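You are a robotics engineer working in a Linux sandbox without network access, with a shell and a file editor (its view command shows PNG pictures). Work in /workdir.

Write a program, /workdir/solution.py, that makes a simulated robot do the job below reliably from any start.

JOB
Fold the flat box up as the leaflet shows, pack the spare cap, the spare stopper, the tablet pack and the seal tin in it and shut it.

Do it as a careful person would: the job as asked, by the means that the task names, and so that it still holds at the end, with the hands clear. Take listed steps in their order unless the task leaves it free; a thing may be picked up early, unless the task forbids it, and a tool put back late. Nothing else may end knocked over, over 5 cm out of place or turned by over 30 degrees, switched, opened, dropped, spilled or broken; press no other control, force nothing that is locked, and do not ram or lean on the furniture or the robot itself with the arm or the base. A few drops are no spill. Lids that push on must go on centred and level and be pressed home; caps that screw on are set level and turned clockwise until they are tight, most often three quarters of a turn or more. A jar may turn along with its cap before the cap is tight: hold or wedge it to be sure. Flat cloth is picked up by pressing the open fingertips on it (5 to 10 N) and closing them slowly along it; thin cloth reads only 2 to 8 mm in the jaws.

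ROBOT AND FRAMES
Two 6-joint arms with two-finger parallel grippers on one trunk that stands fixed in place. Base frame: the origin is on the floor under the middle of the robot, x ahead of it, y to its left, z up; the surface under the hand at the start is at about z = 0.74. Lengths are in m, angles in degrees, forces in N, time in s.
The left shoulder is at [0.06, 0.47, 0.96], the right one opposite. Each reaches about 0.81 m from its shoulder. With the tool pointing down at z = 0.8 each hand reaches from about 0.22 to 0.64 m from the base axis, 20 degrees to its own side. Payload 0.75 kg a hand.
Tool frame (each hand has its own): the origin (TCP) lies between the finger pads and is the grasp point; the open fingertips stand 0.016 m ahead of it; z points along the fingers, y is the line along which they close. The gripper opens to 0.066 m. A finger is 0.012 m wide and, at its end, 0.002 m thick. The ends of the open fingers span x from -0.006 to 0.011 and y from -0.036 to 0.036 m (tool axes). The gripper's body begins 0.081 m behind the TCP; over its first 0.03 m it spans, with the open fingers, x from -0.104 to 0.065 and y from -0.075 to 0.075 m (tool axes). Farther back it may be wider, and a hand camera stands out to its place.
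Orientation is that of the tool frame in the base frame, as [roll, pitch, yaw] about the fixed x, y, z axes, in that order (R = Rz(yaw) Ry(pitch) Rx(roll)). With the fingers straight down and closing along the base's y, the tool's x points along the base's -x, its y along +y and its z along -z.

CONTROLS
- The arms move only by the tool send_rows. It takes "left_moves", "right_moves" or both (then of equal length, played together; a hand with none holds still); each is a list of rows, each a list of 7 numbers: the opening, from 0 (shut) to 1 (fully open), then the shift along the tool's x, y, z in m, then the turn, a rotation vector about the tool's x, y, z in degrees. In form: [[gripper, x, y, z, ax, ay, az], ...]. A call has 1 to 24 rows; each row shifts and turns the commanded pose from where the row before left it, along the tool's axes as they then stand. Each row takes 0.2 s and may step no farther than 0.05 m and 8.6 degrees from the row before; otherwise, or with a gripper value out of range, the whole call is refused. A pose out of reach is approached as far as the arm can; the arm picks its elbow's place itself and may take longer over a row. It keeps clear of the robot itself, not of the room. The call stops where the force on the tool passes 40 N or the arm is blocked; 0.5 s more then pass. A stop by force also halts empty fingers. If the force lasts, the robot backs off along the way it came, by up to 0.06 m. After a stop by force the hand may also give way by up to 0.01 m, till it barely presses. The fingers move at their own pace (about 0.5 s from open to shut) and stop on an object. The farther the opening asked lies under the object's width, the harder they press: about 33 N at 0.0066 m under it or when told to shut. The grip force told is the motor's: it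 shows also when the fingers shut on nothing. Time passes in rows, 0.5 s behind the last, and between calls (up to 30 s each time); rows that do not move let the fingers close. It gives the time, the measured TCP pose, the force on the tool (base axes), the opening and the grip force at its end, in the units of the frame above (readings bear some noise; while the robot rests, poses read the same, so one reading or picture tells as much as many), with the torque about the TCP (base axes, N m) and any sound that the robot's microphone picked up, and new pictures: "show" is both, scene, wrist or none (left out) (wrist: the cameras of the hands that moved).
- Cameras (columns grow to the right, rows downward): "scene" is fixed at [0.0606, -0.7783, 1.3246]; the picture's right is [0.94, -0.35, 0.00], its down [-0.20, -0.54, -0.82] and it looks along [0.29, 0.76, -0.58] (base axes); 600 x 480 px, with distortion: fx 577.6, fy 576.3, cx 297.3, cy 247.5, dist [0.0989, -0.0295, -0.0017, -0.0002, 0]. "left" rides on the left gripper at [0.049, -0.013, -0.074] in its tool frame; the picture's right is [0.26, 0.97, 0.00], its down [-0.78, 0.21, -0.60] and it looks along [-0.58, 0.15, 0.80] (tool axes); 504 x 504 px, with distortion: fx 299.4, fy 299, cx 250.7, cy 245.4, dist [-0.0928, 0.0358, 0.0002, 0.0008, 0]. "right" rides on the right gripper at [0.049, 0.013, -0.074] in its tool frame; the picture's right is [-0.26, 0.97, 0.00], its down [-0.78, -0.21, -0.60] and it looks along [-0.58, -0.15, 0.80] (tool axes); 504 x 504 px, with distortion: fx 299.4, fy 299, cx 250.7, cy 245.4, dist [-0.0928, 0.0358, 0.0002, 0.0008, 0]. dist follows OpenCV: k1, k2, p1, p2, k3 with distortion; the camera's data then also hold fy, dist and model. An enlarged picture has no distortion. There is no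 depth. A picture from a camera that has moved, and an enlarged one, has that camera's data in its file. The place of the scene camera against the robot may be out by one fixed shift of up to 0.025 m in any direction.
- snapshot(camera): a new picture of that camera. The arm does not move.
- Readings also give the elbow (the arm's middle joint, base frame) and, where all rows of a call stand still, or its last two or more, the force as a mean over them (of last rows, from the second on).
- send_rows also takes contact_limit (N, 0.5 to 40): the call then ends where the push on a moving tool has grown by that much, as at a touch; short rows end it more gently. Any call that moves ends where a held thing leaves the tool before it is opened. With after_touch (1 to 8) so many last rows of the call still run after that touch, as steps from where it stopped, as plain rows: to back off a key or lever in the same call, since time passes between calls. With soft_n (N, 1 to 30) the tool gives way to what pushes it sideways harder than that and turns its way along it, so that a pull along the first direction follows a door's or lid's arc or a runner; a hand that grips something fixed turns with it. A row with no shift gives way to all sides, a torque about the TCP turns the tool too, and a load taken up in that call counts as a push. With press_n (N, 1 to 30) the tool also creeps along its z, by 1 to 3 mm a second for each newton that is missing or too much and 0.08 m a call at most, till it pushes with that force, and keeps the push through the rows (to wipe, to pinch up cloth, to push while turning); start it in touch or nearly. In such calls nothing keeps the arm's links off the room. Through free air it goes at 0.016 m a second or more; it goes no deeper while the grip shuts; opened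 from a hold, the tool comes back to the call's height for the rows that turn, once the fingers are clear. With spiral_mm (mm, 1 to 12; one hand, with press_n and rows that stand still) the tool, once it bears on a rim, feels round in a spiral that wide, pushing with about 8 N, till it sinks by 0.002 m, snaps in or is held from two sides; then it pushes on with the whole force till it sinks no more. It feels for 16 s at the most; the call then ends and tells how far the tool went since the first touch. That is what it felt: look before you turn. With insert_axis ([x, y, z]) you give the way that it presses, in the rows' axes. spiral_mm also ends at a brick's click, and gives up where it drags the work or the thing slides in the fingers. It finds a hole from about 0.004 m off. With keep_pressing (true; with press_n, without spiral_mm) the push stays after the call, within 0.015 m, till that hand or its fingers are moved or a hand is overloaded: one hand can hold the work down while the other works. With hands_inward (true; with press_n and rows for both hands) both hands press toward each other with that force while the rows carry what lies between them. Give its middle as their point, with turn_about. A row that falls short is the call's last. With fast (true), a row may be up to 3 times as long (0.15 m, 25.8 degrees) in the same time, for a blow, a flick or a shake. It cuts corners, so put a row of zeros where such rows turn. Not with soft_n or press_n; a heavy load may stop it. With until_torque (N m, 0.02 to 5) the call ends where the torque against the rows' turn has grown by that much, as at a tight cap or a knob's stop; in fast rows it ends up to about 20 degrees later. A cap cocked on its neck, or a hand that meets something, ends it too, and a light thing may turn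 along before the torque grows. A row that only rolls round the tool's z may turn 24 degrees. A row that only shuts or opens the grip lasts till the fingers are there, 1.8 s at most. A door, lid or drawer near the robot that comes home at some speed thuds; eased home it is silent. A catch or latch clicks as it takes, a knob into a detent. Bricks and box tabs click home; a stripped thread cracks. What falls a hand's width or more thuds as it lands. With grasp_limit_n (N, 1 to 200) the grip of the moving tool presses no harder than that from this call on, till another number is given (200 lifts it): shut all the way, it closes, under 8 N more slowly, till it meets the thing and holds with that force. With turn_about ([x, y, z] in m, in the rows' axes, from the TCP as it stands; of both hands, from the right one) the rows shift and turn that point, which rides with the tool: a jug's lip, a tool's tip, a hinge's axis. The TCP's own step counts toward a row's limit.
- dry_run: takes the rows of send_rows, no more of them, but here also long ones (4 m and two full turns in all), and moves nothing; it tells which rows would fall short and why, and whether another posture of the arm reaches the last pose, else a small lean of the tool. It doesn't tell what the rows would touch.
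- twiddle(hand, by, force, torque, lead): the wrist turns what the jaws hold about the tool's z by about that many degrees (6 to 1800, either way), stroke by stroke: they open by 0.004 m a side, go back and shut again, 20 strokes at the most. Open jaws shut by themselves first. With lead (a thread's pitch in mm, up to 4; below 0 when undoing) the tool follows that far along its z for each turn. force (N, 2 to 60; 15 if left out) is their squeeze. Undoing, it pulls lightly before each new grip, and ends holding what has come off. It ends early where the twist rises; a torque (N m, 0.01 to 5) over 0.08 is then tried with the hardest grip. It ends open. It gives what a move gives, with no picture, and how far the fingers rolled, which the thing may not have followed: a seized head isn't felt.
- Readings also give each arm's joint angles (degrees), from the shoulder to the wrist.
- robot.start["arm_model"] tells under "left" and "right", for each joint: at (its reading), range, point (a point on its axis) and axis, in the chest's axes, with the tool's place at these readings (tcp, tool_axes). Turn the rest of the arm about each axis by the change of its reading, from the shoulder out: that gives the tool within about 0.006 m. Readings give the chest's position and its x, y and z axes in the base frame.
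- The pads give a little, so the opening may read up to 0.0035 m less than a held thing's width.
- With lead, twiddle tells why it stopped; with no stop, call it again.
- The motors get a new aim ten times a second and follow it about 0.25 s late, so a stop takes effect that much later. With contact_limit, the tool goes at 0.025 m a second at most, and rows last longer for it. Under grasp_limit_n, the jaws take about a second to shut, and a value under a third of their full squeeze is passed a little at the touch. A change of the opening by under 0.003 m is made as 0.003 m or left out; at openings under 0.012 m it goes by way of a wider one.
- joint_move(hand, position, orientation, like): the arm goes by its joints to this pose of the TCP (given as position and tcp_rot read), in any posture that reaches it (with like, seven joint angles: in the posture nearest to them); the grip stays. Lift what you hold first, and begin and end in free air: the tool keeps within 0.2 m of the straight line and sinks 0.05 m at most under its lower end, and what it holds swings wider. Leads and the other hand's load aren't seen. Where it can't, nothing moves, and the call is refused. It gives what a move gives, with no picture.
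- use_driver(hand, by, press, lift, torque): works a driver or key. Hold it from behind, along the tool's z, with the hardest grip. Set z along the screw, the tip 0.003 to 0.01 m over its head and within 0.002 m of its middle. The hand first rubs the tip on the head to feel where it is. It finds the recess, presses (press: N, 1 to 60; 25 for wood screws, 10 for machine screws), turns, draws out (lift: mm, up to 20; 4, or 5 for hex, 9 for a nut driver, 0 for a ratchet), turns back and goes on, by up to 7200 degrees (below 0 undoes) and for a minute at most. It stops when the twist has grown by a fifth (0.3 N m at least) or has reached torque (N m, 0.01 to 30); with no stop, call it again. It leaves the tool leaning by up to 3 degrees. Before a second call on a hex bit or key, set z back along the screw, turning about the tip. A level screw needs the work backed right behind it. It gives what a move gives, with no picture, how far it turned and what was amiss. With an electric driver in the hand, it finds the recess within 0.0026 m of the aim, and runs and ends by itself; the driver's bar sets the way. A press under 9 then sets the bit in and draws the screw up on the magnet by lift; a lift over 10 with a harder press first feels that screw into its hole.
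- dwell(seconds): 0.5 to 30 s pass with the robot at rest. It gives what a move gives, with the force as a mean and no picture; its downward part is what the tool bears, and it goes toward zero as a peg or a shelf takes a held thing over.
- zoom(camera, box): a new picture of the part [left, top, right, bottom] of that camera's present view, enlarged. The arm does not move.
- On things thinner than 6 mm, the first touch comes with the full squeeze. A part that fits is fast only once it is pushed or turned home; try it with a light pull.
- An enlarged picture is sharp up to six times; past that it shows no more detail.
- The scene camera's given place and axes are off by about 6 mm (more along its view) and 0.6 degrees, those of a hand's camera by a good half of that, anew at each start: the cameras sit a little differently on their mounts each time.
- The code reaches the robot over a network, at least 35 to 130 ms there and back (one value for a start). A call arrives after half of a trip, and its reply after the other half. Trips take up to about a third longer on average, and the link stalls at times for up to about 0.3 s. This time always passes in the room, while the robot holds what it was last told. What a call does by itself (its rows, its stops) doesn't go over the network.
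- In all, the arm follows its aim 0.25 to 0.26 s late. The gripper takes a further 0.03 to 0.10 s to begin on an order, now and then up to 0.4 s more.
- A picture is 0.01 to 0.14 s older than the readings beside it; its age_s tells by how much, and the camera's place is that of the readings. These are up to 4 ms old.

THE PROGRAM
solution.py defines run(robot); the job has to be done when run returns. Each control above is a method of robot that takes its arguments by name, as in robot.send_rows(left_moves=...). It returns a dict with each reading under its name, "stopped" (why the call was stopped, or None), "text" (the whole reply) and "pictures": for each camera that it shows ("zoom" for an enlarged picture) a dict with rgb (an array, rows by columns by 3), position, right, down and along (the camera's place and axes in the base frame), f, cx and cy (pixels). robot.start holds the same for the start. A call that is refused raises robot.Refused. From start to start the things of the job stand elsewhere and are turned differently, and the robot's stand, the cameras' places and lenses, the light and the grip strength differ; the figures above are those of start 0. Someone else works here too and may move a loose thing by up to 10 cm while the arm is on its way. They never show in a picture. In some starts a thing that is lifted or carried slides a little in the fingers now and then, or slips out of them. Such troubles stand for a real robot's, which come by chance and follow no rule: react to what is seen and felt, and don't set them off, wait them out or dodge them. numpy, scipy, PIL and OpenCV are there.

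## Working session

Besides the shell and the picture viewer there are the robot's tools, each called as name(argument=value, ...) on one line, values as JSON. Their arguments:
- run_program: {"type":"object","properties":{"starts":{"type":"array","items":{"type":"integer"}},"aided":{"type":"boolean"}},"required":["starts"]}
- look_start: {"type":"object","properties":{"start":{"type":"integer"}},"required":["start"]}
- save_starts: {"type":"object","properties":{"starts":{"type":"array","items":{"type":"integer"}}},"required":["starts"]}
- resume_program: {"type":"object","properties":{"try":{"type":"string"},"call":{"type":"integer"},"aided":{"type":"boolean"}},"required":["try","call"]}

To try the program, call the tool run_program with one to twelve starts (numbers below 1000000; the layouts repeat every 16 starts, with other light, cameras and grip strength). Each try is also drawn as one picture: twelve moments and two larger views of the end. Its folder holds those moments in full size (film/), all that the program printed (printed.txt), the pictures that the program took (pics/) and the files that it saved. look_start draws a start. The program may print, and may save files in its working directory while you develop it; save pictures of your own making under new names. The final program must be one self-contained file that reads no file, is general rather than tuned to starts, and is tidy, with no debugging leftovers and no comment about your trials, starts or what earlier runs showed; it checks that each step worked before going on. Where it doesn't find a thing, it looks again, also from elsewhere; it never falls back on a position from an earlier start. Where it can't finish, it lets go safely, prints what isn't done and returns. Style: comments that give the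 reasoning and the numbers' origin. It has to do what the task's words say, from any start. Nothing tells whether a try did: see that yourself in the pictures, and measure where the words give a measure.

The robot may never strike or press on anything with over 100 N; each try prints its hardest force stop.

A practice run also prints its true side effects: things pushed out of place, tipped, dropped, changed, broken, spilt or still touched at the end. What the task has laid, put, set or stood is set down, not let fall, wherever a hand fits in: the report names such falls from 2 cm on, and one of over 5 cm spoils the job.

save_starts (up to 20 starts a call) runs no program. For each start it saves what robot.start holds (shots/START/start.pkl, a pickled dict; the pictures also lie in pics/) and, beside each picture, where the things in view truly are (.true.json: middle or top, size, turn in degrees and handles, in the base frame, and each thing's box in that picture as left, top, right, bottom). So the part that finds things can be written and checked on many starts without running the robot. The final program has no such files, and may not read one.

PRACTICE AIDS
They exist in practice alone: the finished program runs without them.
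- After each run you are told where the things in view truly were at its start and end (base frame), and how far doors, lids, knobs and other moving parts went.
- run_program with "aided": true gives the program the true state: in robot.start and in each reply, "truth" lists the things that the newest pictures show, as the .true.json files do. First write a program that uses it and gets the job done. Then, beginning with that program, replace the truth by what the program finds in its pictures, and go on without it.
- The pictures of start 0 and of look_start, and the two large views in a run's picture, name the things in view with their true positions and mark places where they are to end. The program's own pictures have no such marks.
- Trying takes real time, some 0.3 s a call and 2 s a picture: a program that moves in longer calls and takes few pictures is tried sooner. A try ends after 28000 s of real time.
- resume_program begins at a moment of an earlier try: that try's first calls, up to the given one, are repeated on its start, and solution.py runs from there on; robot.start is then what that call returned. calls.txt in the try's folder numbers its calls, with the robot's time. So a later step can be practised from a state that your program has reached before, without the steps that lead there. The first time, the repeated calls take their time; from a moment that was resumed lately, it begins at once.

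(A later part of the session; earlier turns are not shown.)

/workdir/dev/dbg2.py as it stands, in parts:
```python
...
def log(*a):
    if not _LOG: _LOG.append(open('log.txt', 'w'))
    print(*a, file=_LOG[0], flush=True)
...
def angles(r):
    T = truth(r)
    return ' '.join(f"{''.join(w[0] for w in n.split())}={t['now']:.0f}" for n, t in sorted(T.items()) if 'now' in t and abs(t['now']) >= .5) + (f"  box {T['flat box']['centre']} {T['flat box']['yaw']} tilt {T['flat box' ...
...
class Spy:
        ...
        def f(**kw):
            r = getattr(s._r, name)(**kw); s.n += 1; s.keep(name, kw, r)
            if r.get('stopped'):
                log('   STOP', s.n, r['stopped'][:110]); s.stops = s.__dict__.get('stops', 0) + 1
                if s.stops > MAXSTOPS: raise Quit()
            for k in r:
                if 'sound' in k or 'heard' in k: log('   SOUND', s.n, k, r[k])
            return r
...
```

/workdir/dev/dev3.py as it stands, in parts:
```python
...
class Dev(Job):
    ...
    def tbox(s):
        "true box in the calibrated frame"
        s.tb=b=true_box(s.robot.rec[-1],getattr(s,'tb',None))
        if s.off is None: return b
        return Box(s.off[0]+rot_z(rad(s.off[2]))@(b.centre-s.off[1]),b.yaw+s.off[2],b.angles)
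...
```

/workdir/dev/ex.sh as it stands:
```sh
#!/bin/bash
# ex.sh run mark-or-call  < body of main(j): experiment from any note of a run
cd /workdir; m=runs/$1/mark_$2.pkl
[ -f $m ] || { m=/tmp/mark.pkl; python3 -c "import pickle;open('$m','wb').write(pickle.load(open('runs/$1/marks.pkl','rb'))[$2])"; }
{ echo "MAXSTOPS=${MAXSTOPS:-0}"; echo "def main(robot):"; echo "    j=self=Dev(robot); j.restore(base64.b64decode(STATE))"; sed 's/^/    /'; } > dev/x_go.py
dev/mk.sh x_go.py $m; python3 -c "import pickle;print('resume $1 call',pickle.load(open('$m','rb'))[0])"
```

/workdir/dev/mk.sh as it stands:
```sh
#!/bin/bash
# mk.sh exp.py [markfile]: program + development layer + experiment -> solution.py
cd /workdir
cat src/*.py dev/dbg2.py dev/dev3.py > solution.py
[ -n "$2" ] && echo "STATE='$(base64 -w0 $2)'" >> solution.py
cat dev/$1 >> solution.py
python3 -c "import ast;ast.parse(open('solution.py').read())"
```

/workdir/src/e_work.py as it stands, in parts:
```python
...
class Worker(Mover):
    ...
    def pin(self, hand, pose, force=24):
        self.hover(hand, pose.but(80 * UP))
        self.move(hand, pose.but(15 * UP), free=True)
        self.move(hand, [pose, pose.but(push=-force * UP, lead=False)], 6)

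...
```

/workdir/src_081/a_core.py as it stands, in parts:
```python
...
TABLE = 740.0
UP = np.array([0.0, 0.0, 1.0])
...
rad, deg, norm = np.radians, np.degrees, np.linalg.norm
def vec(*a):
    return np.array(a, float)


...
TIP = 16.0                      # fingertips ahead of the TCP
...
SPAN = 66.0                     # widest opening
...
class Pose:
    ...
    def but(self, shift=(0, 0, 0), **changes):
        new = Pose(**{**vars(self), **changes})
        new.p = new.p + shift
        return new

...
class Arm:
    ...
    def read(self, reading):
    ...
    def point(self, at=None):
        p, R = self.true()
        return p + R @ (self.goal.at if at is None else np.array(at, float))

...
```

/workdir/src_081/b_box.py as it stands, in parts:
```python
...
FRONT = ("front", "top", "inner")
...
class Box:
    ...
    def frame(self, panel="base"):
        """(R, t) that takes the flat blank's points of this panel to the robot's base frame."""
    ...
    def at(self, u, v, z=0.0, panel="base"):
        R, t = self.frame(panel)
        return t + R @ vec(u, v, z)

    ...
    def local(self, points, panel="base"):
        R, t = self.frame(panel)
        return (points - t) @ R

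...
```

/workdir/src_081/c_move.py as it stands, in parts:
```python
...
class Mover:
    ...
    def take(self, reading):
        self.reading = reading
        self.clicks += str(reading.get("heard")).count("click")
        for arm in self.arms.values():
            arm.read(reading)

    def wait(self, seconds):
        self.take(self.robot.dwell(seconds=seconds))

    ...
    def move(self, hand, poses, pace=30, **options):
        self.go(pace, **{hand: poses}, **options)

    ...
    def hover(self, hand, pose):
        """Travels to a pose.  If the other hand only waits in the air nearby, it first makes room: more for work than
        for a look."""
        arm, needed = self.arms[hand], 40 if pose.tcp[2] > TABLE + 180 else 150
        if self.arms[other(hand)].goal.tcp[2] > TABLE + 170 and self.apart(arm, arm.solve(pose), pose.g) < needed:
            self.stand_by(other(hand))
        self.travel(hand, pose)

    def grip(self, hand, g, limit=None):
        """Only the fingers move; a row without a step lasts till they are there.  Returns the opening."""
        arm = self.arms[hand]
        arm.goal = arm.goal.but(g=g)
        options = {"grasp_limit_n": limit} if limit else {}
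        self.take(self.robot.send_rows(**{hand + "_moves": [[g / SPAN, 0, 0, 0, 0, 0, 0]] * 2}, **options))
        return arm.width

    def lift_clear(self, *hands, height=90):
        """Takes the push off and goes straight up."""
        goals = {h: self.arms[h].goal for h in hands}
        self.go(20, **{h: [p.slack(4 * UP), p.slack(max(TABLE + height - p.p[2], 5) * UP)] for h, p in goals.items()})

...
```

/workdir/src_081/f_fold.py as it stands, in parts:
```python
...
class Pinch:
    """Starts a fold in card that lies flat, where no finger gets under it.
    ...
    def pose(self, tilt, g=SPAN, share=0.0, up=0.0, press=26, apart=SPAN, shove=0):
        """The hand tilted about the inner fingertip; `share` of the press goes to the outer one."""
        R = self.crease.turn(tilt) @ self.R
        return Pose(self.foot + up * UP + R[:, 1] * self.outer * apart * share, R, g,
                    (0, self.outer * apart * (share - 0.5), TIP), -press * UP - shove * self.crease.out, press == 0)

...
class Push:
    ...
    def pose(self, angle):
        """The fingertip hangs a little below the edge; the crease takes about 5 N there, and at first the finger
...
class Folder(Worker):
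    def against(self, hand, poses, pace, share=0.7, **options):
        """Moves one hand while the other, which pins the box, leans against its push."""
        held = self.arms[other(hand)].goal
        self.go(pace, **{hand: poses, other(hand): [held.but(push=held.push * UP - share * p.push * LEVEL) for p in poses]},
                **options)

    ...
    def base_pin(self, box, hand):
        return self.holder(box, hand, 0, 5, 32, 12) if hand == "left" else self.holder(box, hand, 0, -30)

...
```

```bash
cd /workdir; cat > /tmp/pinch_exp.txt <<'E'
def show(t):
    a=j.arms['left']; b=j.tbox(); f=lambda v:','.join(f'{x:.1f}' for x in v)
    tips=sorted([b.local(a.point((0,s*a.width/2,TIP))) for s in(-1,1)],key=lambda p:p[1])
    R,o=b.frame('inner') if True else None
    e=b.at(0,165.2,1.5,'inner'); to=max([a.point((0,s*a.width/2,TIP)) for s in(-1,1)],key=lambda p:b.local(p)[1])
    log(t,'ang',f([b.angles[k] for k in FRONT]),'box',f(b.centre[:2]),'tips',f(tips[0][1:]),'|',f(tips[1][1:]),f'onface {(to-e)@b.way(0,0,1,"inner"):.1f} w {a.width:.1f} f',j.reading['left_finger_force'],'F',f(b.frame()[0].T@a.force))
def trial(squeeze=16, share=0.1, shove=7, under=13, steps=0, along=0, span=SPAN, more_tilt=0, peak=43, top_press=28):
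    hand='left'; pinch=Pinch(j.box,hand,'inner',along); arm,c,pose=j.arms[hand],pinch.crease,pinch.pose
    def heights():
        return np.array([arm.point((0, s * pinch.outer * arm.width / 2, TIP))[2] for s in (-1, 1)])
    self.hover(hand, pose(2, up=80, press=0))
    self.move(hand, pose(2, up=12, press=0), 20, free=True)
    self.move(hand, [pose(2, press=0), pose(2)], 5)
    floor = heights()
    self.move(hand, pose(-7, share=1, up=4.5, press=22), 3)
    floor[1] = heights()[1]
    level = deg((floor[1] - floor[0]) / SPAN)
    for _ in range(4):
        self.move(hand, pose(level, share=0.2), 2)
        off = heights() - floor
        if off[0] < 0.25 and off[1] < 0.6:
            break
        level -= deg((off[1] - off[0] - 0.2) / SPAN)
    show(f'level {level:.1f} {floor-TABLE}')
    self.move(hand, pose(level, 53, share, apart=61), 50, grasp_limit_n=14)
    show('squeezed')
    inside = arm.width - c.width
    pinch.foot = pinch.foot + c.out * ((arm.point((0, -pinch.outer * arm.width / 2, TIP)) - pinch.foot) @ c.out)
    def bent(angle, under, **more):
        reach = vec(inside + c.width * np.cos(rad(angle)), c.width * np.sin(rad(angle)))
        return pose(level + deg(np.arctan2(reach[1], reach[0])), min(norm(reach) - under, SPAN), apart=norm(reach), **more)
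    self.move(hand, [bent(3, 10, shove=shove/2), bent(7, 10, shove=shove)], 50)
    show(7)
    way=[(a,bent(a, under, shove=shove, press=min(25 + a / 5, top_press))) for a in np.arange(8, peak + 1, 1.5)]
    if steps:
        for i in range(0,len(way),steps):
            self.move(hand,[p for a,p in way[i:i+steps]],50,grasp_limit_n=squeeze); show(way[i:i+steps][-1][0])
            if j.reading['left_finger_force']<3: break
    else:
        self.move(hand, [p for a,p in way], 50, rest=5, grasp_limit_n=squeeze)
    show('peak')
    self.move(hand, [bent(0.73 * peak, 8, press=22), bent(peak / 3, 0, press=14), bent(peak / 5, -7, press=8)], 4)
    clear = bent(peak / 5, -9, press=0)
    self.move(hand, [clear.but(4 * UP), clear.but(70 * UP + 5 * c.out)], 15); j.wait(2); show('set')
    t=j.tbox(); j.box.centre, j.box.yaw = t.centre, t.yaw
    return t.angles['top']+t.angles['inner']>5
j.take(robot.start)
E
(cat /tmp/pinch_exp.txt; echo "trial(19,steps=2) or trial(22,steps=2)") > /tmp/body.txt; MAXSTOPS=5 dev/ex.sh 084_start128 ears < /tmp/body.txt; grep -n "class Box" -A60 src/b_box.py | head -90; cat runs/083_start128/calls.txt | sed -n '249,258p' | cut -c1-150
```

```text
resume 084_start128 call 265
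73:class Box:
74-    """Where the box lies and how far each crease is bent (degrees)."""
75-
76-    def __init__(self, centre, yaw, angles=()):
77-        self.centre, self.yaw = vec(centre[0], centre[1], TABLE), float(yaw)
78-        self.angles = {**dict.fromkeys(CREASES, 0.0), **dict(angles)}
79-        self.frames = {"base": (rot_z(rad(self.yaw)), self.centre)}
80-
81-    @property
82-    def latched(self):
83-        """A front wall that is not locked springs back to about 52, 42 and 65 degrees."""
84-        return self.angles["front"] > 70 and self.angles["top"] + self.angles["inner"] > 150
85-
86-    def bent(self, angles):
87-        return Box(self.centre, self.yaw, {**self.angles, **dict(angles)})
88-
89-    def changed(self, d):
90-        """The box after a change of x, y, yaw and the creases' angles."""
91-        return Box(self.centre[:2] + d[:2], self.yaw + d[2],
92-                   {**self.angles, **{k: self.angles[k] + a for k, a in zip(HINGES, d[3:])}})
93-
94-    def frame(self, panel="base"):
95-        """(R, t) that takes the flat blank's points of this panel to the robot's base frame."""
96-        if panel not in self.frames:
97-            parent, out, distance = CREASES[panel]
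98-            R, t = self.frame(parent)
99-            hinge = vec(out[0] * distance, out[1] * distance, CARD / 2)
100-            turn = expm(rad(self.angles[panel]) * vec(out[1], -out[0], 0))
101-            self.frames[panel] = R @ turn, t + R @ (hinge - turn @ hinge)
102-        return self.frames[panel]
103-
104-    def at(self, u, v, z=0.0, panel="base"):
105-        R, t = self.frame(panel)
106-        return t + R @ vec(u, v, z)
107-
108-    def way(self, u, v, z=0.0, panel="base"):
109-        return self.frame(panel)[0] @ vec(u, v, z)
110-
111-    def local(self, points, panel="base"):
112-        R, t = self.frame(panel)
113-        return (points - t) @ R
114-
115-    def corners(self, panel):
116-        R, t = self.frame(panel)
117-        flat = t + OUTLINES[panel] @ R[:, :2].T
118-        return np.vstack([flat, flat + CARD * R[:, 2]])
119-
120-    def distance(self, points):
121-        """From each point to the nearest panel, taken as a rectangle."""
122-        gaps = []
123-        for panel, outline in OUTLINES.items():
124-            p = self.local(points, panel)
125-            gaps.append(norm(p - np.clip(p, np.r_[outline.min(0), 0], np.r_[outline.max(0), CARD]), axis=1))
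126-        return np.min(gaps, axis=0)
127-
128-    def hit(self, eye, points):
129-        """Where the rays from the eye through the points first meet the box, as a share of the way to the point."""
130-        first = np.full(len(points), np.inf)
131-        for panel, (normals, distances) in FACES.items():
132-            start = self.local(eye, panel)
133-            rate = (self.local(points, panel) - start) @ normals.T + 1e-9
249 600.1 s send_rows
250 603.1 s send_rows
251 604.3 s send_rows
252 610.7 s send_rows
253 612.1 s send_rows
254 614.8 s send_rows
255 616.1 s send_rows
256 617.3 s send_rows
257 618.6 s send_rows
258 619.6 s send_rows
```

resume_program(try="083_start128", call=251, aided=true)

```text
start 128: the program ran to its end; ended at 629 s after 16 calls; force stops 1, the hardest at 47 N; side effects: sp box front is still touched; picture: runs/087_start128/film.png
truly, at the start (base frame, m): flat box middle [0.297, 0.01, 0.741], turned 176.0 degrees; spare cap middle [0.323, 0.334, 0.752], turned 43.0 degrees; flat box inside top [0.297, 0.009, 0.743], turned 176.0 degrees; spare stopper middle [0.47, 0.203, 0.753], turned -141.0 degrees; tablet pack middle [0.313, -0.411, 0.75], turned -31.0 degrees; seal tin middle [0.435, -0.381, 0.749], turned 35.0 degrees; flat box front wall middle [0.304, 0.106, 0.741], turned to -0.0 degrees (shut 90.0, open 0.0); flat box wall top middle [0.305, 0.131, 0.741], turned to -0.0 degrees (shut 90.0, open 0.0); flat box left front ear middle [0.416, 0.1, 0.741], turned to -0.0 degrees (shut 90.0, open 0.0); flat box inner wall middle [0.307, 0.155, 0.741], turned to 0.0 degrees (shut 90.0, open 0.0); flat box left lid wing middle [0.388, -0.185, 0.741], turned to 0.0 degrees (shut 90.0,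 open 0.0); flat box left side middle [0.41, 0.003, 0.741], turned to 0.0 degrees (shut 90.0, open 0.0); flat box lid middle [0.285, -0.176, 0.741], turned to 0.0 degrees (shut 90.0, open 0.0); flat box lid flap middle [0.279, -0.262, 0.741], turned to 0.0 degrees (shut 90.0, open 0.0); flat box left back ear middle [0.404, -0.092, 0.741], turned to 0.0 degrees (shut 90.0, open 0.0); flat box right front ear middle [0.191, 0.115, 0.741], turned to -0.0 degrees (shut 90.0, open 0.0)
truly, at the end (base frame, m): flat box middle [0.393, 0.033, 0.742], turned 169.0 degrees; spare cap middle [0.321, 0.434, 0.752], turned 73.0 degrees; flat box inside top [0.393, 0.031, 0.743], turned 169.0 degrees; spare stopper middle [0.471, 0.434, 0.753], turned -113.0 degrees; tablet pack middle [0.313, -0.411, 0.75], turned -31.0 degrees; seal tin middle [0.434, -0.436, 0.749], turned 20.0 degrees; flat box inner wall middle [0.42, 0.175, 0.742], turned to 0.5 degrees (shut 90.0, open 0.0); flat box wall top middle [0.415, 0.151, 0.742], turned to 0.6 degrees (shut 90.0, open 0.0); flat box front wall middle [0.411, 0.127, 0.741], turned to -0.0 degrees (shut 90.0, open 0.0); flat box right front ear middle [0.336, 0.117, 0.77], turned to 86.9 degrees (shut 90.0, open 0.0); flat box left front ear middle [0.478, 0.091, 0.77], turned to 84.3 degrees (shut 90.0, open 0.0); flat box right side middle [0.297, 0.051, 0.762], turned to 72.7 degrees (shut 90.0, open 0.0); flat box left side middle [0.49, 0.014, 0.762], turned to 72.2 degrees (shut 90.0, open 0.0); flat box right back ear middle [0.307, -0.024, 0.769], turned to 89.0 degrees (shut 90.0, open 0.0); flat box left back ear middle [0.454, -0.052, 0.769], turned to 86.8 degrees (shut 90.0, open 0.0); flat box lid middle [0.359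, -0.151, 0.741], turned to 0.0 degrees (shut 90.0, open 0.0)
truly, parts that move: flat box front wall turns from 90 (shut) to 0 (open) degrees: -0 at the start, -0.1 to 0.1 on the way, -0 at the end; flat box wall top turns from 90 (shut) to 0 (open) degrees: -0 at the start, -0 to 13.6 on the way, 0.6 at the end; flat box left front ear turns from 90 (shut) to 0 (open) degrees: -0 at the start, -1.2 to 145.9 on the way, 84.3 at the end; flat box inner wall turns from 90 (shut) to 0 (open) degrees: 0 at the start, 0 to 14.3 on the way, 0.5 at the end; flat box left lid wing turns from 90 (shut) to 0 (open) degrees: 0 at the start, 0 to 0.1 on the way, 0.1 at the end; flat box left side turns from 90 (shut) to 0 (open) degrees: 0 at the start, 0 to 134.8 on the way, 72.2 at the end; flat box lid turns from 90 (shut) to 0 (open) degrees: 0 at the start, 0 to 0 on the way, 0 at the end; flat box lid flap turns from 90 (shut) to 0 (open) degrees: 0 at the start, 0 to 0 on the way, 0 at the end
```

```bash
cd /workdir; cut -c1-220 runs/087_start128/log.txt; tail -3 runs/087_start128/printed.txt
```

```text
level -2.2 [ 2.1 -0.5] ang -0.0,0.4,-0.0 box 392.4,39.5 tips 101.8,2.1 | 167.7,-0.1 onface -2.0 w 66.0 f 0.0 F -9.2,6.7,33.0
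squeezed ang -0.1,0.8,0.1 box 392.4,39.5 tips 101.9,2.1 | 163.9,0.3 onface -1.7 w 62.0 f 13.8 F -8.4,4.7,32.9
7 ang -0.0,3.3,3.0 box 392.4,39.5 tips 101.6,2.3 | 163.5,4.5 onface -1.7 w 62.0 f 13.2 F -2.8,5.7,27.2
9.5 ang -0.1,4.4,4.3 box 392.4,39.5 tips 101.7,2.4 | 163.2,6.4 onface -1.4 w 61.7 f 16.9 F -4.2,7.2,28.4
12.5 ang -0.1,5.8,5.5 box 392.4,39.5 tips 101.9,2.5 | 163.0,8.4 onface -1.4 w 61.4 f 15.7 F -4.1,7.3,29.4
15.5 ang -0.1,7.3,7.1 box 392.4,39.5 tips 101.4,2.3 | 162.2,10.5 onface -1.5 w 61.4 f 16.2 F -5.3,8.4,30.2
18.5 ang -0.1,8.6,8.4 box 392.4,39.5 tips 101.6,2.5 | 161.8,12.6 onface -1.2 w 61.1 f 14.9 F -4.0,7.6,29.2
21.5 ang -0.1,9.9,10.0 box 392.4,39.5 tips 101.9,2.5 | 161.3,14.8 onface -1.2 w 60.7 f 17.2 F -4.7,7.8,30.8
24.5 ang -0.1,11.2,11.5 box 392.4,39.5 tips 101.8,2.6 | 160.4,16.9 onface -1.0 w 60.4 f 16.1 F -4.9,8.2,31.1
27.5 ang -0.1,12.4,12.6 box 392.4,39.5 tips 101.6,2.6 | 159.9,18.5 onface -1.0 w 60.4 f 14.7 F -4.6,8.8,30.7
30.5 ang -0.1,13.6,14.3 box 392.4,39.5 tips 101.5,2.7 | 158.8,20.7 onface -0.7 w 60.1 f 16.8 F -5.3,9.5,31.6
   STOP 281 stopped in row 2 (left hand): the force on the tool passed its limit at 47 N (the readings are from after the 
olution.py", line 547, in go
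    self.play({h: self.straight(self.arms[h], t if isinstance(t, list) else [t], pace) for h, t in targets.items()},
              rest, **options)
  File "solution.py", line 533, in play
    raise Stopped(why)
<run_path>.Stopped: stopped in row 2 (left hand): the force on the tool passed its limit at 47 N (the readings are from after the stop); the commanded pose is now the measured one
```

```bash
cd /workdir; grep -h "peak\|squeezed" runs/084_start128/log.txt | cut -c1-140; echo; for d in runs/07[79]_start*; do echo $d $(grep -h "'peak'" $d/log.txt | sed "s/.*'peak', \([0-9.]*\)) | \([^|]*\)|.*/\1[\2]/" | tr '\n' ' '); done; sed -n '/def play/,/def go/p' src/c_move.py; sed -n '/def grip/,/^$/p' src/c_move.py
```

```text
115 ('squeezed', np.float64(-2.8), 0, array([ 2.7, -0.5]), 14.4) |  | d 1,1 -0 | l 80,32,2 e 1,2,-1 F 6,-5,28 w60
117 ('peak', 15.7) | sideF=31 | d 1,1 -0 | l 74,32,3 e -0,2,-0 F 12,-7,29 w57
176 ('squeezed', np.float64(-2.3), 0, array([ 2.5, -0.1]), 14.4) |  | d -2,1 0 | l -82,32,2 e -2,2,-0 F -5,4,25 w60
178 ('peak', 15.9) | sideN=30 | d -1,-0 0 | l -75,32,3 e 1,2,-0 F -17,8,31 w58
271 ('squeezed', np.float64(-2.6), 0, array([ 2.4, -0.6]), 13.5) | backEF=88 | d 0,1 0 | l -1,111,2 e -1,1,-1 F -3,2,24 w60
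274 ('peak', 0.0) | inner=4 | d 0,0 0 | l -0,100,-0 e -0,-5,-3 F -6,11,25 w41

runs/077_start11 15.9[sideF=31 ] 16.5[sideN=30 ] 13.5[top=13 inner=28 ] 15.1[wingF=31 ] 16.3[wingN=30 ] 15.2[flap=30 ]
runs/077_start12 19.8[sideF=31 ] 0.1[sideN=9 ] 9.1[top=10 inner=23 ] 19.2[wingF=30 ] 19.1[wingN=31 ] 11.1[flap=25 ]
runs/077_start14 14.0[sideF=30 ] 15.3[sideN=29 ] 12.6[top=12 inner=28 ] 0.0[ ] 14.9[wingF=31 ] 14.9[wingN=30 ] 14.2[flap=30 ]
runs/077_start15 19.1[sideF=30 ] 0.1[sideN=9 ] 10.5[top=10 inner=23 ] 18.8[wingF=30 ] 18.9[wingN=30 ] 13.0[flap=28 ]
runs/077_start23 0.0[sideF=6 ] 11.4[top=10 inner=26 ] 19.0[wingF=32 ] 19.3[wingN=30 ] 14.0[flap=28 ]
runs/077_start9 18.4[sideF=31 ] 0.0[sideN=9 ] 12.0[top=9 inner=26 ] 18.0[wingF=32 ] 18.8[wingN=30 ] 17.1[flap=28 ]
runs/079_start16 15.1[sideF=30 ] 0.1[sideN=6 ] 10.8[top=13 inner=23 ] 14.7[wingF=31 ] 14.5[wingN=30 ] 14.4[flap=31 ]
runs/079_start17 18.6[sideF=31 ] 0.1[sideN=8 ] 0.0[inner=4 ] 18.5[wingF=31 ] 19.0[wingN=30 ] 12.5[flap=27 ]
runs/079_start18 0.1[sideF=9 ] 0.1[sideN=7 ] 14.5[top=13 inner=26 ] 14.0[wingF=28 ] 21.2[wingN=31 ] 15.6[flap=28 ]
runs/079_start19 17.4[sideF=30 ] 0.0[sideN=9 ] 11.0[top=10 inner=25 ] 18.8[wingF=32 ] 19.2[wingN=30 ] 18.1[flap=30 ]
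runs/079_start21 16.1[sideF=31 ] 15.9[sideN=30 ] 0.2[inner=6 ] 15.4[wingF=30 ] 14.3[wingN=30 ] 15.6[flap=30 ]
runs/079_start26 15.3[sideF=30 ] 14.8[sideN=29 ] 0.2[inner=6 ] 14.9[wingF=31 ] 14.7[wingN=30 ] 14.7[flap=30 ]
    def play(self, paths, rest=0, show=None, **options):
        """Sends the paths, stretched to one length, in as many calls as they need."""
        n = max(map(len, paths.values()))
        rows, shares = {h: [] for h in paths}, []
        for i in range(1, n + rest + 1):
            steps = {}
            for h, path in paths.items():
                arm, k = self.arms[h], min(i, n) * len(path) // n
                steps[h] = arm.step(*(path[k - 1] if k else (arm.aim, arm.goal)))
            parts = int(max(max(norm(d) / 48, deg(norm(w)) / 8.4) for d, _, w in steps.values())) + 1
            shares += [(min(i, n) - 1) / n] * parts
            for h, (d, R, w) in steps.items():
                for k in range(parts):
                    shift = (R @ expm(w * k / parts)).T @ d / parts / 1000
                    rows[h].append([float(x) for x in (np.clip(self.arms[h].goal.g / SPAN, 0, 1), *shift, *deg(w / parts))])
        for i in range(0, len(shares), 24):
            last = {"show": show} if show and i + 24 >= len(shares) else {}
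            self.take(self.robot.send_rows(**{h + "_moves": r[i:i + 24] for h, r in rows.items()}, **options, **last))
            why = self.reading["stopped"]
            if why:
                # Any stop takes the commands of both hands back to where they are.
                still = {h: [(arm.aim, arm.goal)] for h, arm in self.arms.items() if h not in paths}
                for arm in self.arms.values():
                    arm.settle()
                lost = re.search(r"row (\d+).*left the tool", why)
                if self.loaded or not lost:
                    raise Stopped(why)
                # Card that only ceases to press on a finger is no loss: both hands go on.
                if still:
                    self.play(still)
                share = shares[min(i + int(lost[1]), len(shares)) - 1]
                return self.play({h: path[int(share * len(path)):] for h, path in paths.items()}, rest, show, **options)
        for h in paths:
            # Near a straight wrist the arm may roll its forearm over; the same pose then has other angles.
            arm = self.arms[h]
            arm.aim = unchain(*chain(arm.aim)[:2], arm.q)

    def go(self, pace=30, rest=0, free=False, **targets):
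    def grip(self, hand, g, limit=None):
        """Only the fingers move; a row without a step lasts till they are there.  Returns the opening."""
        arm = self.arms[hand]
        arm.goal = arm.goal.but(g=g)
        options = {"grasp_limit_n": limit} if limit else {}
        self.take(self.robot.send_rows(**{hand + "_moves": [[g / SPAN, 0, 0, 0, 0, 0, 0]] * 2}, **options))
        return arm.width
```

```bash
cd /workdir; grep -n "grasp_limit\|self.grip(" src/*.py | cut -c1-170; grep -rn "finger_force" src/*.py | cut -c1-170; cat > /tmp/b2.txt <<'E'
j.take(robot.start)
for lim in (14,19,25,40,200):
    j.grip('left',40); j.grip('left',0,lim); j.wait(1); log(lim, j.arms['left'].width, j.reading['left_finger_force'])
E
MAXSTOPS=5 dev/ex.sh 084_start128 ears < /tmp/b2.txt
```

```text
src/c_move.py:165:        options = {"grasp_limit_n": limit} if limit else {}
src/e_work.py:165:            width = self.grip(hand, 0, 10)
src/e_work.py:171:            self.grip(hand, SPAN)
src/e_work.py:182:        self.grip(hand, g)
src/f_fold.py:111:        self.move(hand, pose(level, 53, 0.1, apart=61), 50, grasp_limit_n=14)
src/f_fold.py:124:                  50, rest=5, grasp_limit_n=squeeze)
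src/f_fold.py:241:        self.move("right", [tip(g, 0, 20) for g in (36, 28, 20, 12, 4, 0)], 8, grasp_limit_n=20)
src/f_fold.py:278:        self.against("left", way, 5, 0.5, grasp_limit_n=12)
src/f_fold.py:299:        self.against("left", [pinch.but(g=22), pinch], 50, grasp_limit_n=10)
src/f_fold.py:315:                self.grip("left", 0, 22)
src/f_fold.py:316:                self.grip("left", 0, 12)
src/f_fold.py:326:            self.grip("left", 18)
src/f_fold.py:333:            self.grip("left", 0, 22 if gaping or turn % 3 == 1 else 14)
src/f_fold.py:367:        self.grip("right", 0, 15)
src/f_shut.py:82:        self.grip("left", 0, 25)
src/f_shut.py:95:        self.grip("left", 18)
src/f_fold.py:112:        self.note(("squeezed", round(level, 1), _, floor - TABLE, self.reading[hand + "_finger_force"]))
src/f_fold.py:125:        self.note(("peak", self.reading[hand + "_finger_force"]))
resume 084_start128 call 265
```

resume_program(try="083_start128", call=251, aided=false)

```text
start 128: the program ran to its end; ended at 629 s after 15 calls; force stops 0; side effects: none; picture: runs/088_start128/film.png
truly, at the start (base frame, m): flat box middle [0.297, 0.01, 0.741], turned 176.0 degrees; spare cap middle [0.323, 0.334, 0.752], turned 43.0 degrees; flat box inside top [0.297, 0.009, 0.743], turned 176.0 degrees; spare stopper middle [0.47, 0.203, 0.753], turned -141.0 degrees; tablet pack middle [0.313, -0.411, 0.75], turned -31.0 degrees; seal tin middle [0.435, -0.381, 0.749], turned 35.0 degrees; flat box front wall middle [0.304, 0.106, 0.741], turned to -0.0 degrees (shut 90.0, open 0.0); flat box wall top middle [0.305, 0.131, 0.741], turned to -0.0 degrees (shut 90.0, open 0.0); flat box left front ear middle [0.416, 0.1, 0.741],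 turned to -0.0 degrees (shut 90.0, open 0.0); flat box inner wall middle [0.307, 0.155, 0.741], turned to 0.0 degrees (shut 90.0, open 0.0); flat box left lid wing middle [0.388, -0.185, 0.741], turned to 0.0 degrees (shut 90.0, open 0.0); flat box left side middle [0.41, 0.003, 0.741], turned to 0.0 degrees (shut 90.0, open 0.0); flat box lid middle [0.285, -0.176, 0.741], turned to 0.0 degrees (shut 90.0, open 0.0); flat box lid flap middle [0.279, -0.262, 0.741], turned to 0.0 degrees (shut 90.0, open 0.0); flat box left back ear middle [0.404, -0.092, 0.741], turned to 0.0 degrees (shut 90.0, open 0.0); flat box right front ear middle [0.191, 0.115, 0.741], turned to -0.0 degrees (shut 90.0, open 0.0)
truly, at the end (base frame, m): flat box middle [0.392, 0.039, 0.742], turned 170.0 degrees; spare cap middle [0.321, 0.434, 0.752], turned 73.0 degrees; flat box inside top [0.391, 0.038, 0.743], turned 170.0 degrees; spare stopper middle [0.471, 0.434, 0.753], turned -113.0 degrees; tablet pack middle [0.313, -0.411, 0.75], turned -31.0 degrees; seal tin middle [0.434, -0.436, 0.749], turned 20.0 degrees; flat box right front ear middle [0.334, 0.123, 0.77], turned to 87.0 degrees (shut 90.0, open 0.0); flat box left front ear middle [0.476, 0.099, 0.77], turned to 84.4 degrees (shut 90.0, open 0.0); flat box right side middle [0.295, 0.057, 0.762], turned to 72.7 degrees (shut 90.0, open 0.0); flat box lid middle [0.359, -0.144, 0.741], turned to -0.0 degrees (shut 90.0, open 0.0); flat box lid flap middle [0.344, -0.229, 0.742], turned to 0.0 degrees (shut 90.0, open 0.0); flat box front wall middle [0.409, 0.134, 0.742], turned to 0.1 degrees (shut 90.0, open 0.0); flat box right back ear middle [0.306, -0.017, 0.769], turned to 89.2 degrees (shut 90.0, open 0.0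); flat box left lid wing middle [0.46, -0.165, 0.742], turned to 0.1 degrees (shut 90.0, open 0.0); flat box wall top middle [0.413, 0.158, 0.742], turned to -0.0 degrees (shut 90.0, open 0.0); flat box left side middle [0.488, 0.022, 0.762], turned to 72.2 degrees (shut 90.0, open 0.0)
truly, parts that move: flat box front wall turns from 90 (shut) to 0 (open) degrees: -0 at the start, -0 to 0.1 on the way, 0.1 at the end; flat box wall top turns from 90 (shut) to 0 (open) degrees: -0 at the start, -0 to -0 on the way, -0 at the end; flat box left front ear turns from 90 (shut) to 0 (open) degrees: -0 at the start, -0 to 84.4 on the way, 84.4 at the end; flat box inner wall turns from 90 (shut) to 0 (open) degrees: 0 at the start, 0 to 0 on the way, 0 at the end; flat box left lid wing turns from 90 (shut) to 0 (open) degrees: 0 at the start, 0 to 0.1 on the way, 0.1 at the end; flat box left side turns from 90 (shut) to 0 (open) degrees: 0 at the start, 0 to 72.2 on the way, 72.2 at the end; flat box lid turns from 90 (shut) to 0 (open) degrees: 0 at the start, 0 to 0 on the way, -0 at the end; flat box lid flap turns from 90 (shut) to 0 (open) degrees: 0 at the start, 0 to 0 on the way, 0 at the end
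```

```bash
cd /workdir; cut -c1-220 runs/088_start128/log.txt
```

```text
14 0.0 11.7
19 0.0 15.2
25 0.0 22.5
40 0.0 22.3
200 0.0 22.8
```

```bash
cd /workdir; sed -n '/def pin(/,/^$/p;/def holder(/,/^$/p;/def until(/,/^$/p;/def lift_clear(/,/^$/p;/def let_go(/,/^$/p;/def arrange(/,/^$/p' src/*.py; sed -n '/^STEPS/,$p;/^class Job/,/^STEPS/p' src/g_job.py | head -150
```

```text
    def lift_clear(self, *hands, height=90):
        """Takes the push off and goes straight up."""
        goals = {h: self.arms[h].goal for h in hands}
        self.go(20, **{h: [p.slack(4 * UP), p.slack(max(TABLE + height - p.p[2], 5) * UP)] for h, p in goals.items()})

    def holder(self, box, hand, u, v, lean=38, g=30):
        """The pose in which a hand pins the flat card, leaning to its own side to leave room for the other."""
        own = box.way(0, self.arms[hand].side)
        z = -(UP + np.tan(rad(lean)) * own)
        return Pose(box.at(u, v, CARD + 5 * np.sin(rad(lean))), tool(z, np.cross(z, -own)), g)

    def pin(self, hand, pose, force=24):
        self.hover(hand, pose.but(80 * UP))
        self.move(hand, pose.but(15 * UP), free=True)
        self.move(hand, [pose, pose.but(push=-force * UP, lead=False)], 6)

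    def arrange(self, keys):
        """Slides the box to where the poses that `keys` gives for it are all within reach, unless they are already."""
        for enough in (10, 7, 4, 2):
            now = self.rating(self.box, keys)
            if now > enough and abs(self.box.yaw) < 16:
                return
            cost = lambda box: 0.03 * norm(box.centre - HOME.centre) + 0.2 * abs(box.yaw) - self.rating(box, keys)
            place = lambda d: Box(HOME.centre[:2] + d[:2], np.clip(d[2], -14, 14), self.box.angles)
            goal = place(search(lambda d: -cost(place(d)), np.diag([50, 50, 7]) ** 2, 5, 48))
            self.note(("arrange", round(now), round(self.rating(goal, keys)), goal.centre[:2].round(), round(goal.yaw)))
            if now > self.rating(goal, keys) - 5 and abs(self.box.yaw) < 16:
                return
            self.drag(goal)
            self.look()

    def until(self, done, act, check, tries):
        """Acts and checks till the step is done; a stop or a slip only costs a try."""
        for _ in range(tries):
            if done():
                return
            try:
                act()
                check()
            except Trouble as trouble:
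                self.note(("trouble", str(trouble)[:150]))
                self.let_go()
                check()
        if not done():
            raise Trouble("it did not work in several tries")

    def let_go(self):
        """Sets down what is carried, takes all pushes off, opens the fingers a little and gets both hands out of the way."""
        loaded, self.loaded = self.loaded, False
        for hand, arm in self.arms.items():
            if loaded and arm.goal.g == 0 and arm.width > 25:
                with suppress(Trouble):
                    self.move(hand, arm.goal.but((TABLE + GRIP_HEIGHT - arm.point((0, 0, TIP))[2]) * UP), 5, contact_limit=12)
            with suppress(Trouble):
                self.move(hand, arm.goal.slack(g=min(arm.width + 12, SPAN)), 50, rest=2)
                self.lift_clear(hand, height=120)
        for hand in sorted(HANDS, key=lambda h: -self.arms[h].goal.tcp[2]):
            with suppress(Trouble):
                self.stand_by(hand)

class Job(Packer):
    def until(self, done, act, check, tries):
        """Acts and checks till the step is done; a stop or a slip only costs a try."""
        for _ in range(tries):
            if done():
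                return
            try:
                act()
                check()
            except Trouble as trouble:
                self.note(("trouble", str(trouble)[:150]))
                self.let_go()
                check()
        if not done():
            raise Trouble("it did not work in several tries")

    def let_go(self):
        """Sets down what is carried, takes all pushes off, opens the fingers a little and gets both hands out of the way."""
        loaded, self.loaded = self.loaded, False
        for hand, arm in self.arms.items():
            if loaded and arm.goal.g == 0 and arm.width > 25:
                with suppress(Trouble):
                    self.move(hand, arm.goal.but((TABLE + GRIP_HEIGHT - arm.point((0, 0, TIP))[2]) * UP), 5, contact_limit=12)
            with suppress(Trouble):
                self.move(hand, arm.goal.slack(g=min(arm.width + 12, SPAN)), 50, rest=2)
                self.lift_clear(hand, height=120)
        for hand in sorted(HANDS, key=lambda h: -self.arms[h].goal.tcp[2]):
            with suppress(Trouble):
                self.stand_by(hand)

    def clear_table(self):
        for item in sorted(self.items, key=lambda i: (i.place[1] < 0, -abs(i.place[1]))):
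            self.until(lambda: not self.in_the_way(item), lambda: self.park(item), lambda: self.check_on(item), 4)
        self.look()

    def check_on(self, *things):
        place = np.mean([item.place for item in things], axis=0)
        pictures = self.from_above(HANDS[int(place[1] < -60)], place, 300)
        for item in things:
            item.update(pictures, 200) or self.hunt(item)

    def sides(self):
        # The far one comes first: upright it takes less room, so the box can then lie farther from the robot.
        for s in (FAR, NEAR):
            self.raise_panel("left", ("side", s), 30, 77, 12, (0, -30))

    def ears(self):
        for name, s in product(("front ear", "back ear"), (NEAR, FAR)):
            ear = (name, s)
            self.until(lambda: self.box.angles[ear] > 68, lambda: self.fold_ear(ear),
                       lambda: self.look(70 * s, 80 if name == "front ear" else -80, [ear]), 3)

    def front(self):
        self.until(lambda: self.box.latched, self.fold_front,
                   lambda: self.look(0, 90, FRONT, or_else=[LATCHED, zip(FRONT, HOOKED)]), 7)
        self.box = self.box.bent(LATCHED)
        self.look()

    def wings(self):
        for s in (FAR, NEAR):
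            self.raise_panel("right", ("wing", s), -198, 98, 9, (-10 * s, -140, 28), lean=8 * (s == FAR))

    def flap(self):
        self.raise_panel("right", "flap", 0, 58, 12, (0, -168), lean_out=20, lean_side=0, roll=-1, g=36)

    def back(self):
        self.arrange(self.last_keys)
        self.until(lambda: self.box.angles["back"] > 35, self.raise_back, lambda: self.look(0, -120, ["back", "lid"]), 5)

    def packed(self, item):
        return norm((item.place - self.box.at(*item.spot)) * LEVEL) < 11

    def fill(self):
        def pack_all():
            for item in self.items:
                self.until(lambda: self.packed(item), lambda: self.pack(item), lambda: self.check_on(item), 4)

        self.until(lambda: all(map(self.packed, self.items)), pack_all, lambda: self.check_on(*self.items), 2)
        self.look(0, -40, ["back", "lid"])

    def shut(self):
        self.until(lambda: self.box.angles["back"] + self.box.angles["lid"] > 176, self.shut_lid, self.check_lid, 5)


STEPS = ((Job.survey, "finding the box and the things"), (Job.clear_table, "making room"),
STEPS = ((Job.survey, "finding the box and the things"), (Job.clear_table, "making room"),
         (Job.sides, "folding the sides up"), (Job.ears, "folding the ears in"), (Job.front, "locking the front wall"),
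         (Job.wings, "folding the lid's wings"), (Job.flap, "folding the lid's flap"), (Job.back, "raising the back wall"),
         (Job.fill, "packing the four things"), (Job.shut, "shutting the lid"))


def run(robot):
    job = Job(robot)
    for i, (step, _) in enumerate(STEPS):
        try:
            step(job)
        except Exception as trouble:
            # Whatever went wrong, a refused call included, the hands must not be left pressing or holding.
            with suppress(robot.Refused):
                job.let_go()
            print(f"Not done: {', '.join(name for _, name in STEPS[i:])} ({trouble}).")
            return
    print("The box is folded, packed and shut.")
```

```bash
cd /workdir; python3 - <<'E'
s=open('/tmp/pinch_exp.txt').read()
s=s.replace("peak=43, top_press=28):","peak=43, top_press=28, pin=0):")
s=s.replace("    self.hover(hand, pose(2, up=80, press=0))\n","    if pin: self.pin('right', self.base_pin(self.box,'right'), pin)\n    mv=(lambda h,p,pace,**k: self.against(h,p,pace,0.6,**k)) if pin else self.move\n    self.hover(hand, pose(2, up=80, press=0))\n")
s=s.replace("self.move(hand, [bent(3, 10, shove=shove/2), bent(7, 10, shove=shove)], 50)","mv(hand, [bent(3, 10, shove=shove/2), bent(7, 10, shove=shove*0.8,press=min(25,top_press))], 50)")
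s=s.replace("self.move(hand,[p for a,p in way[i:i+steps]],50","mv(hand,[p for a,p in way[i:i+steps]],50").replace("self.move(hand, [p for a,p in way], 50","mv(hand, [p for a,p in way], 50")
s=s.replace("self.move(hand, [bent(0.73 * peak, 8, press=22), bent(peak / 3, 0, press=14), bent(peak / 5, -7, press=8)], 4)","mv(hand, [bent(0.73 * peak, 8, press=min(22,top_press)), bent(peak / 3, 0, press=14), bent(peak / 5, -7, press=8)], 4)")
s=s.replace("15); j.wait(2); show('set')","15); j.wait(2); show('set')\n    if pin: self.lift_clear('right')")
open('/tmp/pinch_exp.txt','w').write(s)
E
(cat /tmp/pinch_exp.txt; echo "trial(19,steps=3,shove=14,top_press=20,pin=20)") > /tmp/body.txt; MAXSTOPS=5 dev/ex.sh 084_start128 ears < /tmp/body.txt
```

```text
resume 084_start128 call 265
```

resume_program(try="083_start128", call=251, aided=true)

```text
start 128: the program ran to its end; ended at 628 s after 9 calls; force stops 1, the hardest at 42 N; side effects: sp box is still touched; sp box front is still touched; picture: runs/089_start128/film.png
truly, at the start (base frame, m): flat box middle [0.297, 0.01, 0.741], turned 176.0 degrees; spare cap middle [0.323, 0.334, 0.752], turned 43.0 degrees; flat box inside top [0.297, 0.009, 0.743], turned 176.0 degrees; spare stopper middle [0.47, 0.203, 0.753], turned -141.0 degrees; tablet pack middle [0.313, -0.411, 0.75], turned -31.0 degrees; seal tin middle [0.435, -0.381, 0.749], turned 35.0 degrees; flat box front wall middle [0.304, 0.106, 0.741], turned to -0.0 degrees (shut 90.0, open 0.0); flat box wall top middle [0.305, 0.131, 0.741], turned to -0.0 degrees (shut 90.0, open 0.0); flat box left front ear middle [0.416, 0.1, 0.741], turned to -0.0 degrees (shut 90.0, open 0.0); flat box inner wall middle [0.307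, 0.155, 0.741], turned to 0.0 degrees (shut 90.0, open 0.0); flat box left lid wing middle [0.388, -0.185, 0.741], turned to 0.0 degrees (shut 90.0, open 0.0); flat box left side middle [0.41, 0.003, 0.741], turned to 0.0 degrees (shut 90.0, open 0.0); flat box lid middle [0.285, -0.176, 0.741], turned to 0.0 degrees (shut 90.0, open 0.0); flat box lid flap middle [0.279, -0.262, 0.741], turned to 0.0 degrees (shut 90.0, open 0.0); flat box left back ear middle [0.404, -0.092, 0.741], turned to 0.0 degrees (shut 90.0, open 0.0); flat box right front ear middle [0.191, 0.115, 0.741], turned to -0.0 degrees (shut 90.0, open 0.0)
truly, at the end (base frame, m): flat box middle [0.393, 0.04, 0.741], turned 170.0 degrees; spare cap middle [0.321, 0.434, 0.752], turned 73.0 degrees; flat box inside top [0.392, 0.038, 0.743], turned 170.0 degrees; spare stopper middle [0.471, 0.434, 0.753], turned -113.0 degrees; tablet pack middle [0.313, -0.411, 0.75], turned -31.0 degrees; seal tin middle [0.434, -0.436, 0.749], turned 20.0 degrees; flat box wall top middle [0.414, 0.159, 0.742], turned to 0.3 degrees (shut 90.0, open 0.0); flat box inner wall middle [0.419, 0.183, 0.742], turned to -0.0 degrees (shut 90.0, open 0.0); flat box front wall middle [0.41, 0.134, 0.741], turned to -0.0 degrees (shut 90.0, open 0.0); flat box back wall middle [0.375, -0.054, 0.742], turned to 0.0 degrees (shut 90.0, open 0.0); flat box left back ear middle [0.453, -0.044, 0.769], turned to 87.0 degrees (shut 90.0, open 0.0); flat box right back ear middle [0.306, -0.017, 0.769], turned to 89.2 degrees (shut 90.0, open 0.0); flat box right front ear middle [0.335, 0.124, 0.77], turned to 87.0 degrees (shut 90.0, open 0.0); flat box left front ear middle [0.477, 0.099, 0.77], turned to 84.4 degrees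 (shut 90.0, open 0.0); flat box left side middle [0.489, 0.022, 0.762], turned to 72.2 degrees (shut 90.0, open 0.0); flat box right side middle [0.296, 0.057, 0.762], turned to 72.7 degrees (shut 90.0, open 0.0)
truly, parts that move: flat box front wall turns from 90 (shut) to 0 (open) degrees: -0 at the start, -0 to 0.1 on the way, -0 at the end; flat box wall top turns from 90 (shut) to 0 (open) degrees: -0 at the start, -0 to 0.3 on the way, 0.3 at the end; flat box left front ear turns from 90 (shut) to 0 (open) degrees: -0 at the start, -0 to 84.4 on the way, 84.4 at the end; flat box inner wall turns from 90 (shut) to 0 (open) degrees: 0 at the start, 0 to 0 on the way, -0 at the end; flat box left lid wing turns from 90 (shut) to 0 (open) degrees: 0 at the start, 0 to 0.1 on the way, 0.1 at the end; flat box left side turns from 90 (shut) to 0 (open) degrees: 0 at the start, 0 to 72.2 on the way, 72.2 at the end; flat box lid turns from 90 (shut) to 0 (open) degrees: 0 at the start, 0 to 0 on the way, -0 at the end; flat box lid flap turns from 90 (shut) to 0 (open) degrees: 0 at the start, 0 to 0 on the way, 0 at the end
```

```bash
cd /workdir; d=$(ls -dt runs/*start128 | head -1); cut -c1-200 $d/log.txt; tail -2 $d/printed.txt | cut -c1-200
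```

```text
268 ('short', 'right', array([-10.5,  14.8,  -1.2])) | sideN=73 frontEN=87 backEN=89 sideF=72 frontEF=84 backEF=87 | d -11,13 1 | r -13,-18,85 e -13,12,-1 F -2,-6,3 w31
   STOP 274 stopped in row 10 (left hand): the force on the tool passed its limit at 42 N (the readings are from after the
lution.py", line 547, in go
    self.play({h: self.straight(self.arms[h], t if isinstance(t, list) else [t], pace) for h, t in targets.items()},
              rest, **options)
  File "solution.py", line 533, in play
    raise Stopped(why)
<run_path>.Stopped: stopped in row 10 (left hand): the force on the tool passed its limit at 42 N (the readings are from after the stop); the commanded pose is now the measured one
```

```bash
cd /workdir; (cat /tmp/pinch_exp.txt; echo "trial(19,steps=3,shove=14,top_press=20,pin=20)") > /tmp/body.txt; MAXSTOPS=5 dev/ex.sh 084_start128 ears < /tmp/body.txt
```

```text
resume 084_start128 call 265
```

resume_program(try="084_start128", call=265, aided=true)

```text
start 128: the program ran to its end; ended at 672 s after 20 calls; force stops 1, the hardest at 40 N; side effects: sp box is still touched; sp box front is still touched; picture: runs/090_start128/film.png
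truly, at the start (base frame, m): flat box middle [0.297, 0.01, 0.741], turned 176.0 degrees; spare cap middle [0.323, 0.334, 0.752], turned 43.0 degrees; flat box inside top [0.297, 0.009, 0.743], turned 176.0 degrees; spare stopper middle [0.47, 0.203, 0.753], turned -141.0 degrees; tablet pack middle [0.313, -0.411, 0.75], turned -31.0 degrees; seal tin middle [0.435, -0.381, 0.749], turned 35.0 degrees; flat box front wall middle [0.304, 0.106, 0.741], turned to -0.0 degrees (shut 90.0, open 0.0); flat box wall top middle [0.305, 0.131, 0.741], turned to -0.0 degrees (shut 90.0, open 0.0); flat box left front ear middle [0.416, 0.1, 0.741], turned to -0.0 degrees (shut 90.0, open 0.0); flat box inner wall middle [0.307, 0.155, 0.741], turned to 0.0 degrees (shut 90.0, open 0.0); flat box left lid wing middle [0.388, -0.185, 0.741], turned to 0.0 degrees (shut 90.0, open 0.0); flat box left side middle [0.41, 0.003, 0.741], turned to 0.0 degrees (shut 90.0, open 0.0); flat box lid middle [0.285, -0.176, 0.741], turned to 0.0 degrees (shut 90.0, open 0.0); flat box lid flap middle [0.279, -0.262, 0.741], turned to 0.0 degrees (shut 90.0, open 0.0); flat box left back ear middle [0.404, -0.092, 0.741], turned to 0.0 degrees (shut 90.0, open 0.0); flat box right front ear middle [0.191, 0.115, 0.741], turned to -0.0 degrees (shut 90.0, open 0.0)
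truly, at the end (base frame, m): flat box middle [0.401, 0.02, 0.741], turned 169.0 degrees; spare cap middle [0.323, 0.434, 0.752], turned 73.0 degrees; flat box inside top [0.401, 0.019, 0.743], turned 169.0 degrees; spare stopper middle [0.47, 0.434, 0.753], turned -114.0 degrees; tablet pack middle [0.313, -0.411, 0.75], turned -31.0 degrees; seal tin middle [0.435, -0.437, 0.749], turned 20.0 degrees; flat box wall top middle [0.425, 0.139, 0.742], turned to 0.3 degrees (shut 90.0, open 0.0); flat box inner wall middle [0.43, 0.163, 0.743], turned to 4.2 degrees (shut 90.0, open 0.0); flat box front wall middle [0.42, 0.114, 0.741], turned to -0.0 degrees (shut 90.0, open 0.0); flat box back wall middle [0.383, -0.073, 0.742], turned to 0.0 degrees (shut 90.0, open 0.0); flat box right back ear middle [0.314, -0.035, 0.769], turned to 89.3 degrees (shut 90.0, open 0.0); flat box left back ear middle [0.461, -0.065, 0.769], turned to 87.3 degrees (shut 90.0, open 0.0); flat box right front ear middle [0.345, 0.105, 0.77], turned to 87.3 degrees (shut 90.0, open 0.0); flat box left front ear middle [0.487, 0.078, 0.77], turned to 85.0 degrees (shut 90.0, open 0.0); flat box right side middle [0.305, 0.04, 0.762], turned to 72.8 degrees (shut 90.0, open 0.0); flat box left side middle [0.498, 0.001, 0.762], turned to 71.7 degrees (shut 90.0, open 0.0)
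truly, parts that move: flat box front wall turns from 90 (shut) to 0 (open) degrees: -0 at the start, -0.1 to 0.2 on the way, -0 at the end; flat box wall top turns from 90 (shut) to 0 (open) degrees: -0 at the start, -0 to 13.8 on the way, 0.3 at the end; flat box left front ear turns from 90 (shut) to 0 (open) degrees: -0 at the start, -0.9 to 147.3 on the way, 85 at the end; flat box inner wall turns from 90 (shut) to 0 (open) degrees: 0 at the start, 0 to 20 on the way, 4.2 at the end; flat box left lid wing turns from 90 (shut) to 0 (open) degrees: 0 at the start, 0 to 0 on the way, 0 at the end; flat box left side turns from 90 (shut) to 0 (open) degrees: 0 at the start, 0 to 134.6 on the way, 71.7 at the end; flat box lid turns from 90 (shut) to 0 (open) degrees: 0 at the start, 0 to 0 on the way, -0 at the end; flat box lid flap turns from 90 (shut) to 0 (open) degrees: 0 at the start, 0 to 0 on the way, 0 at the end
```

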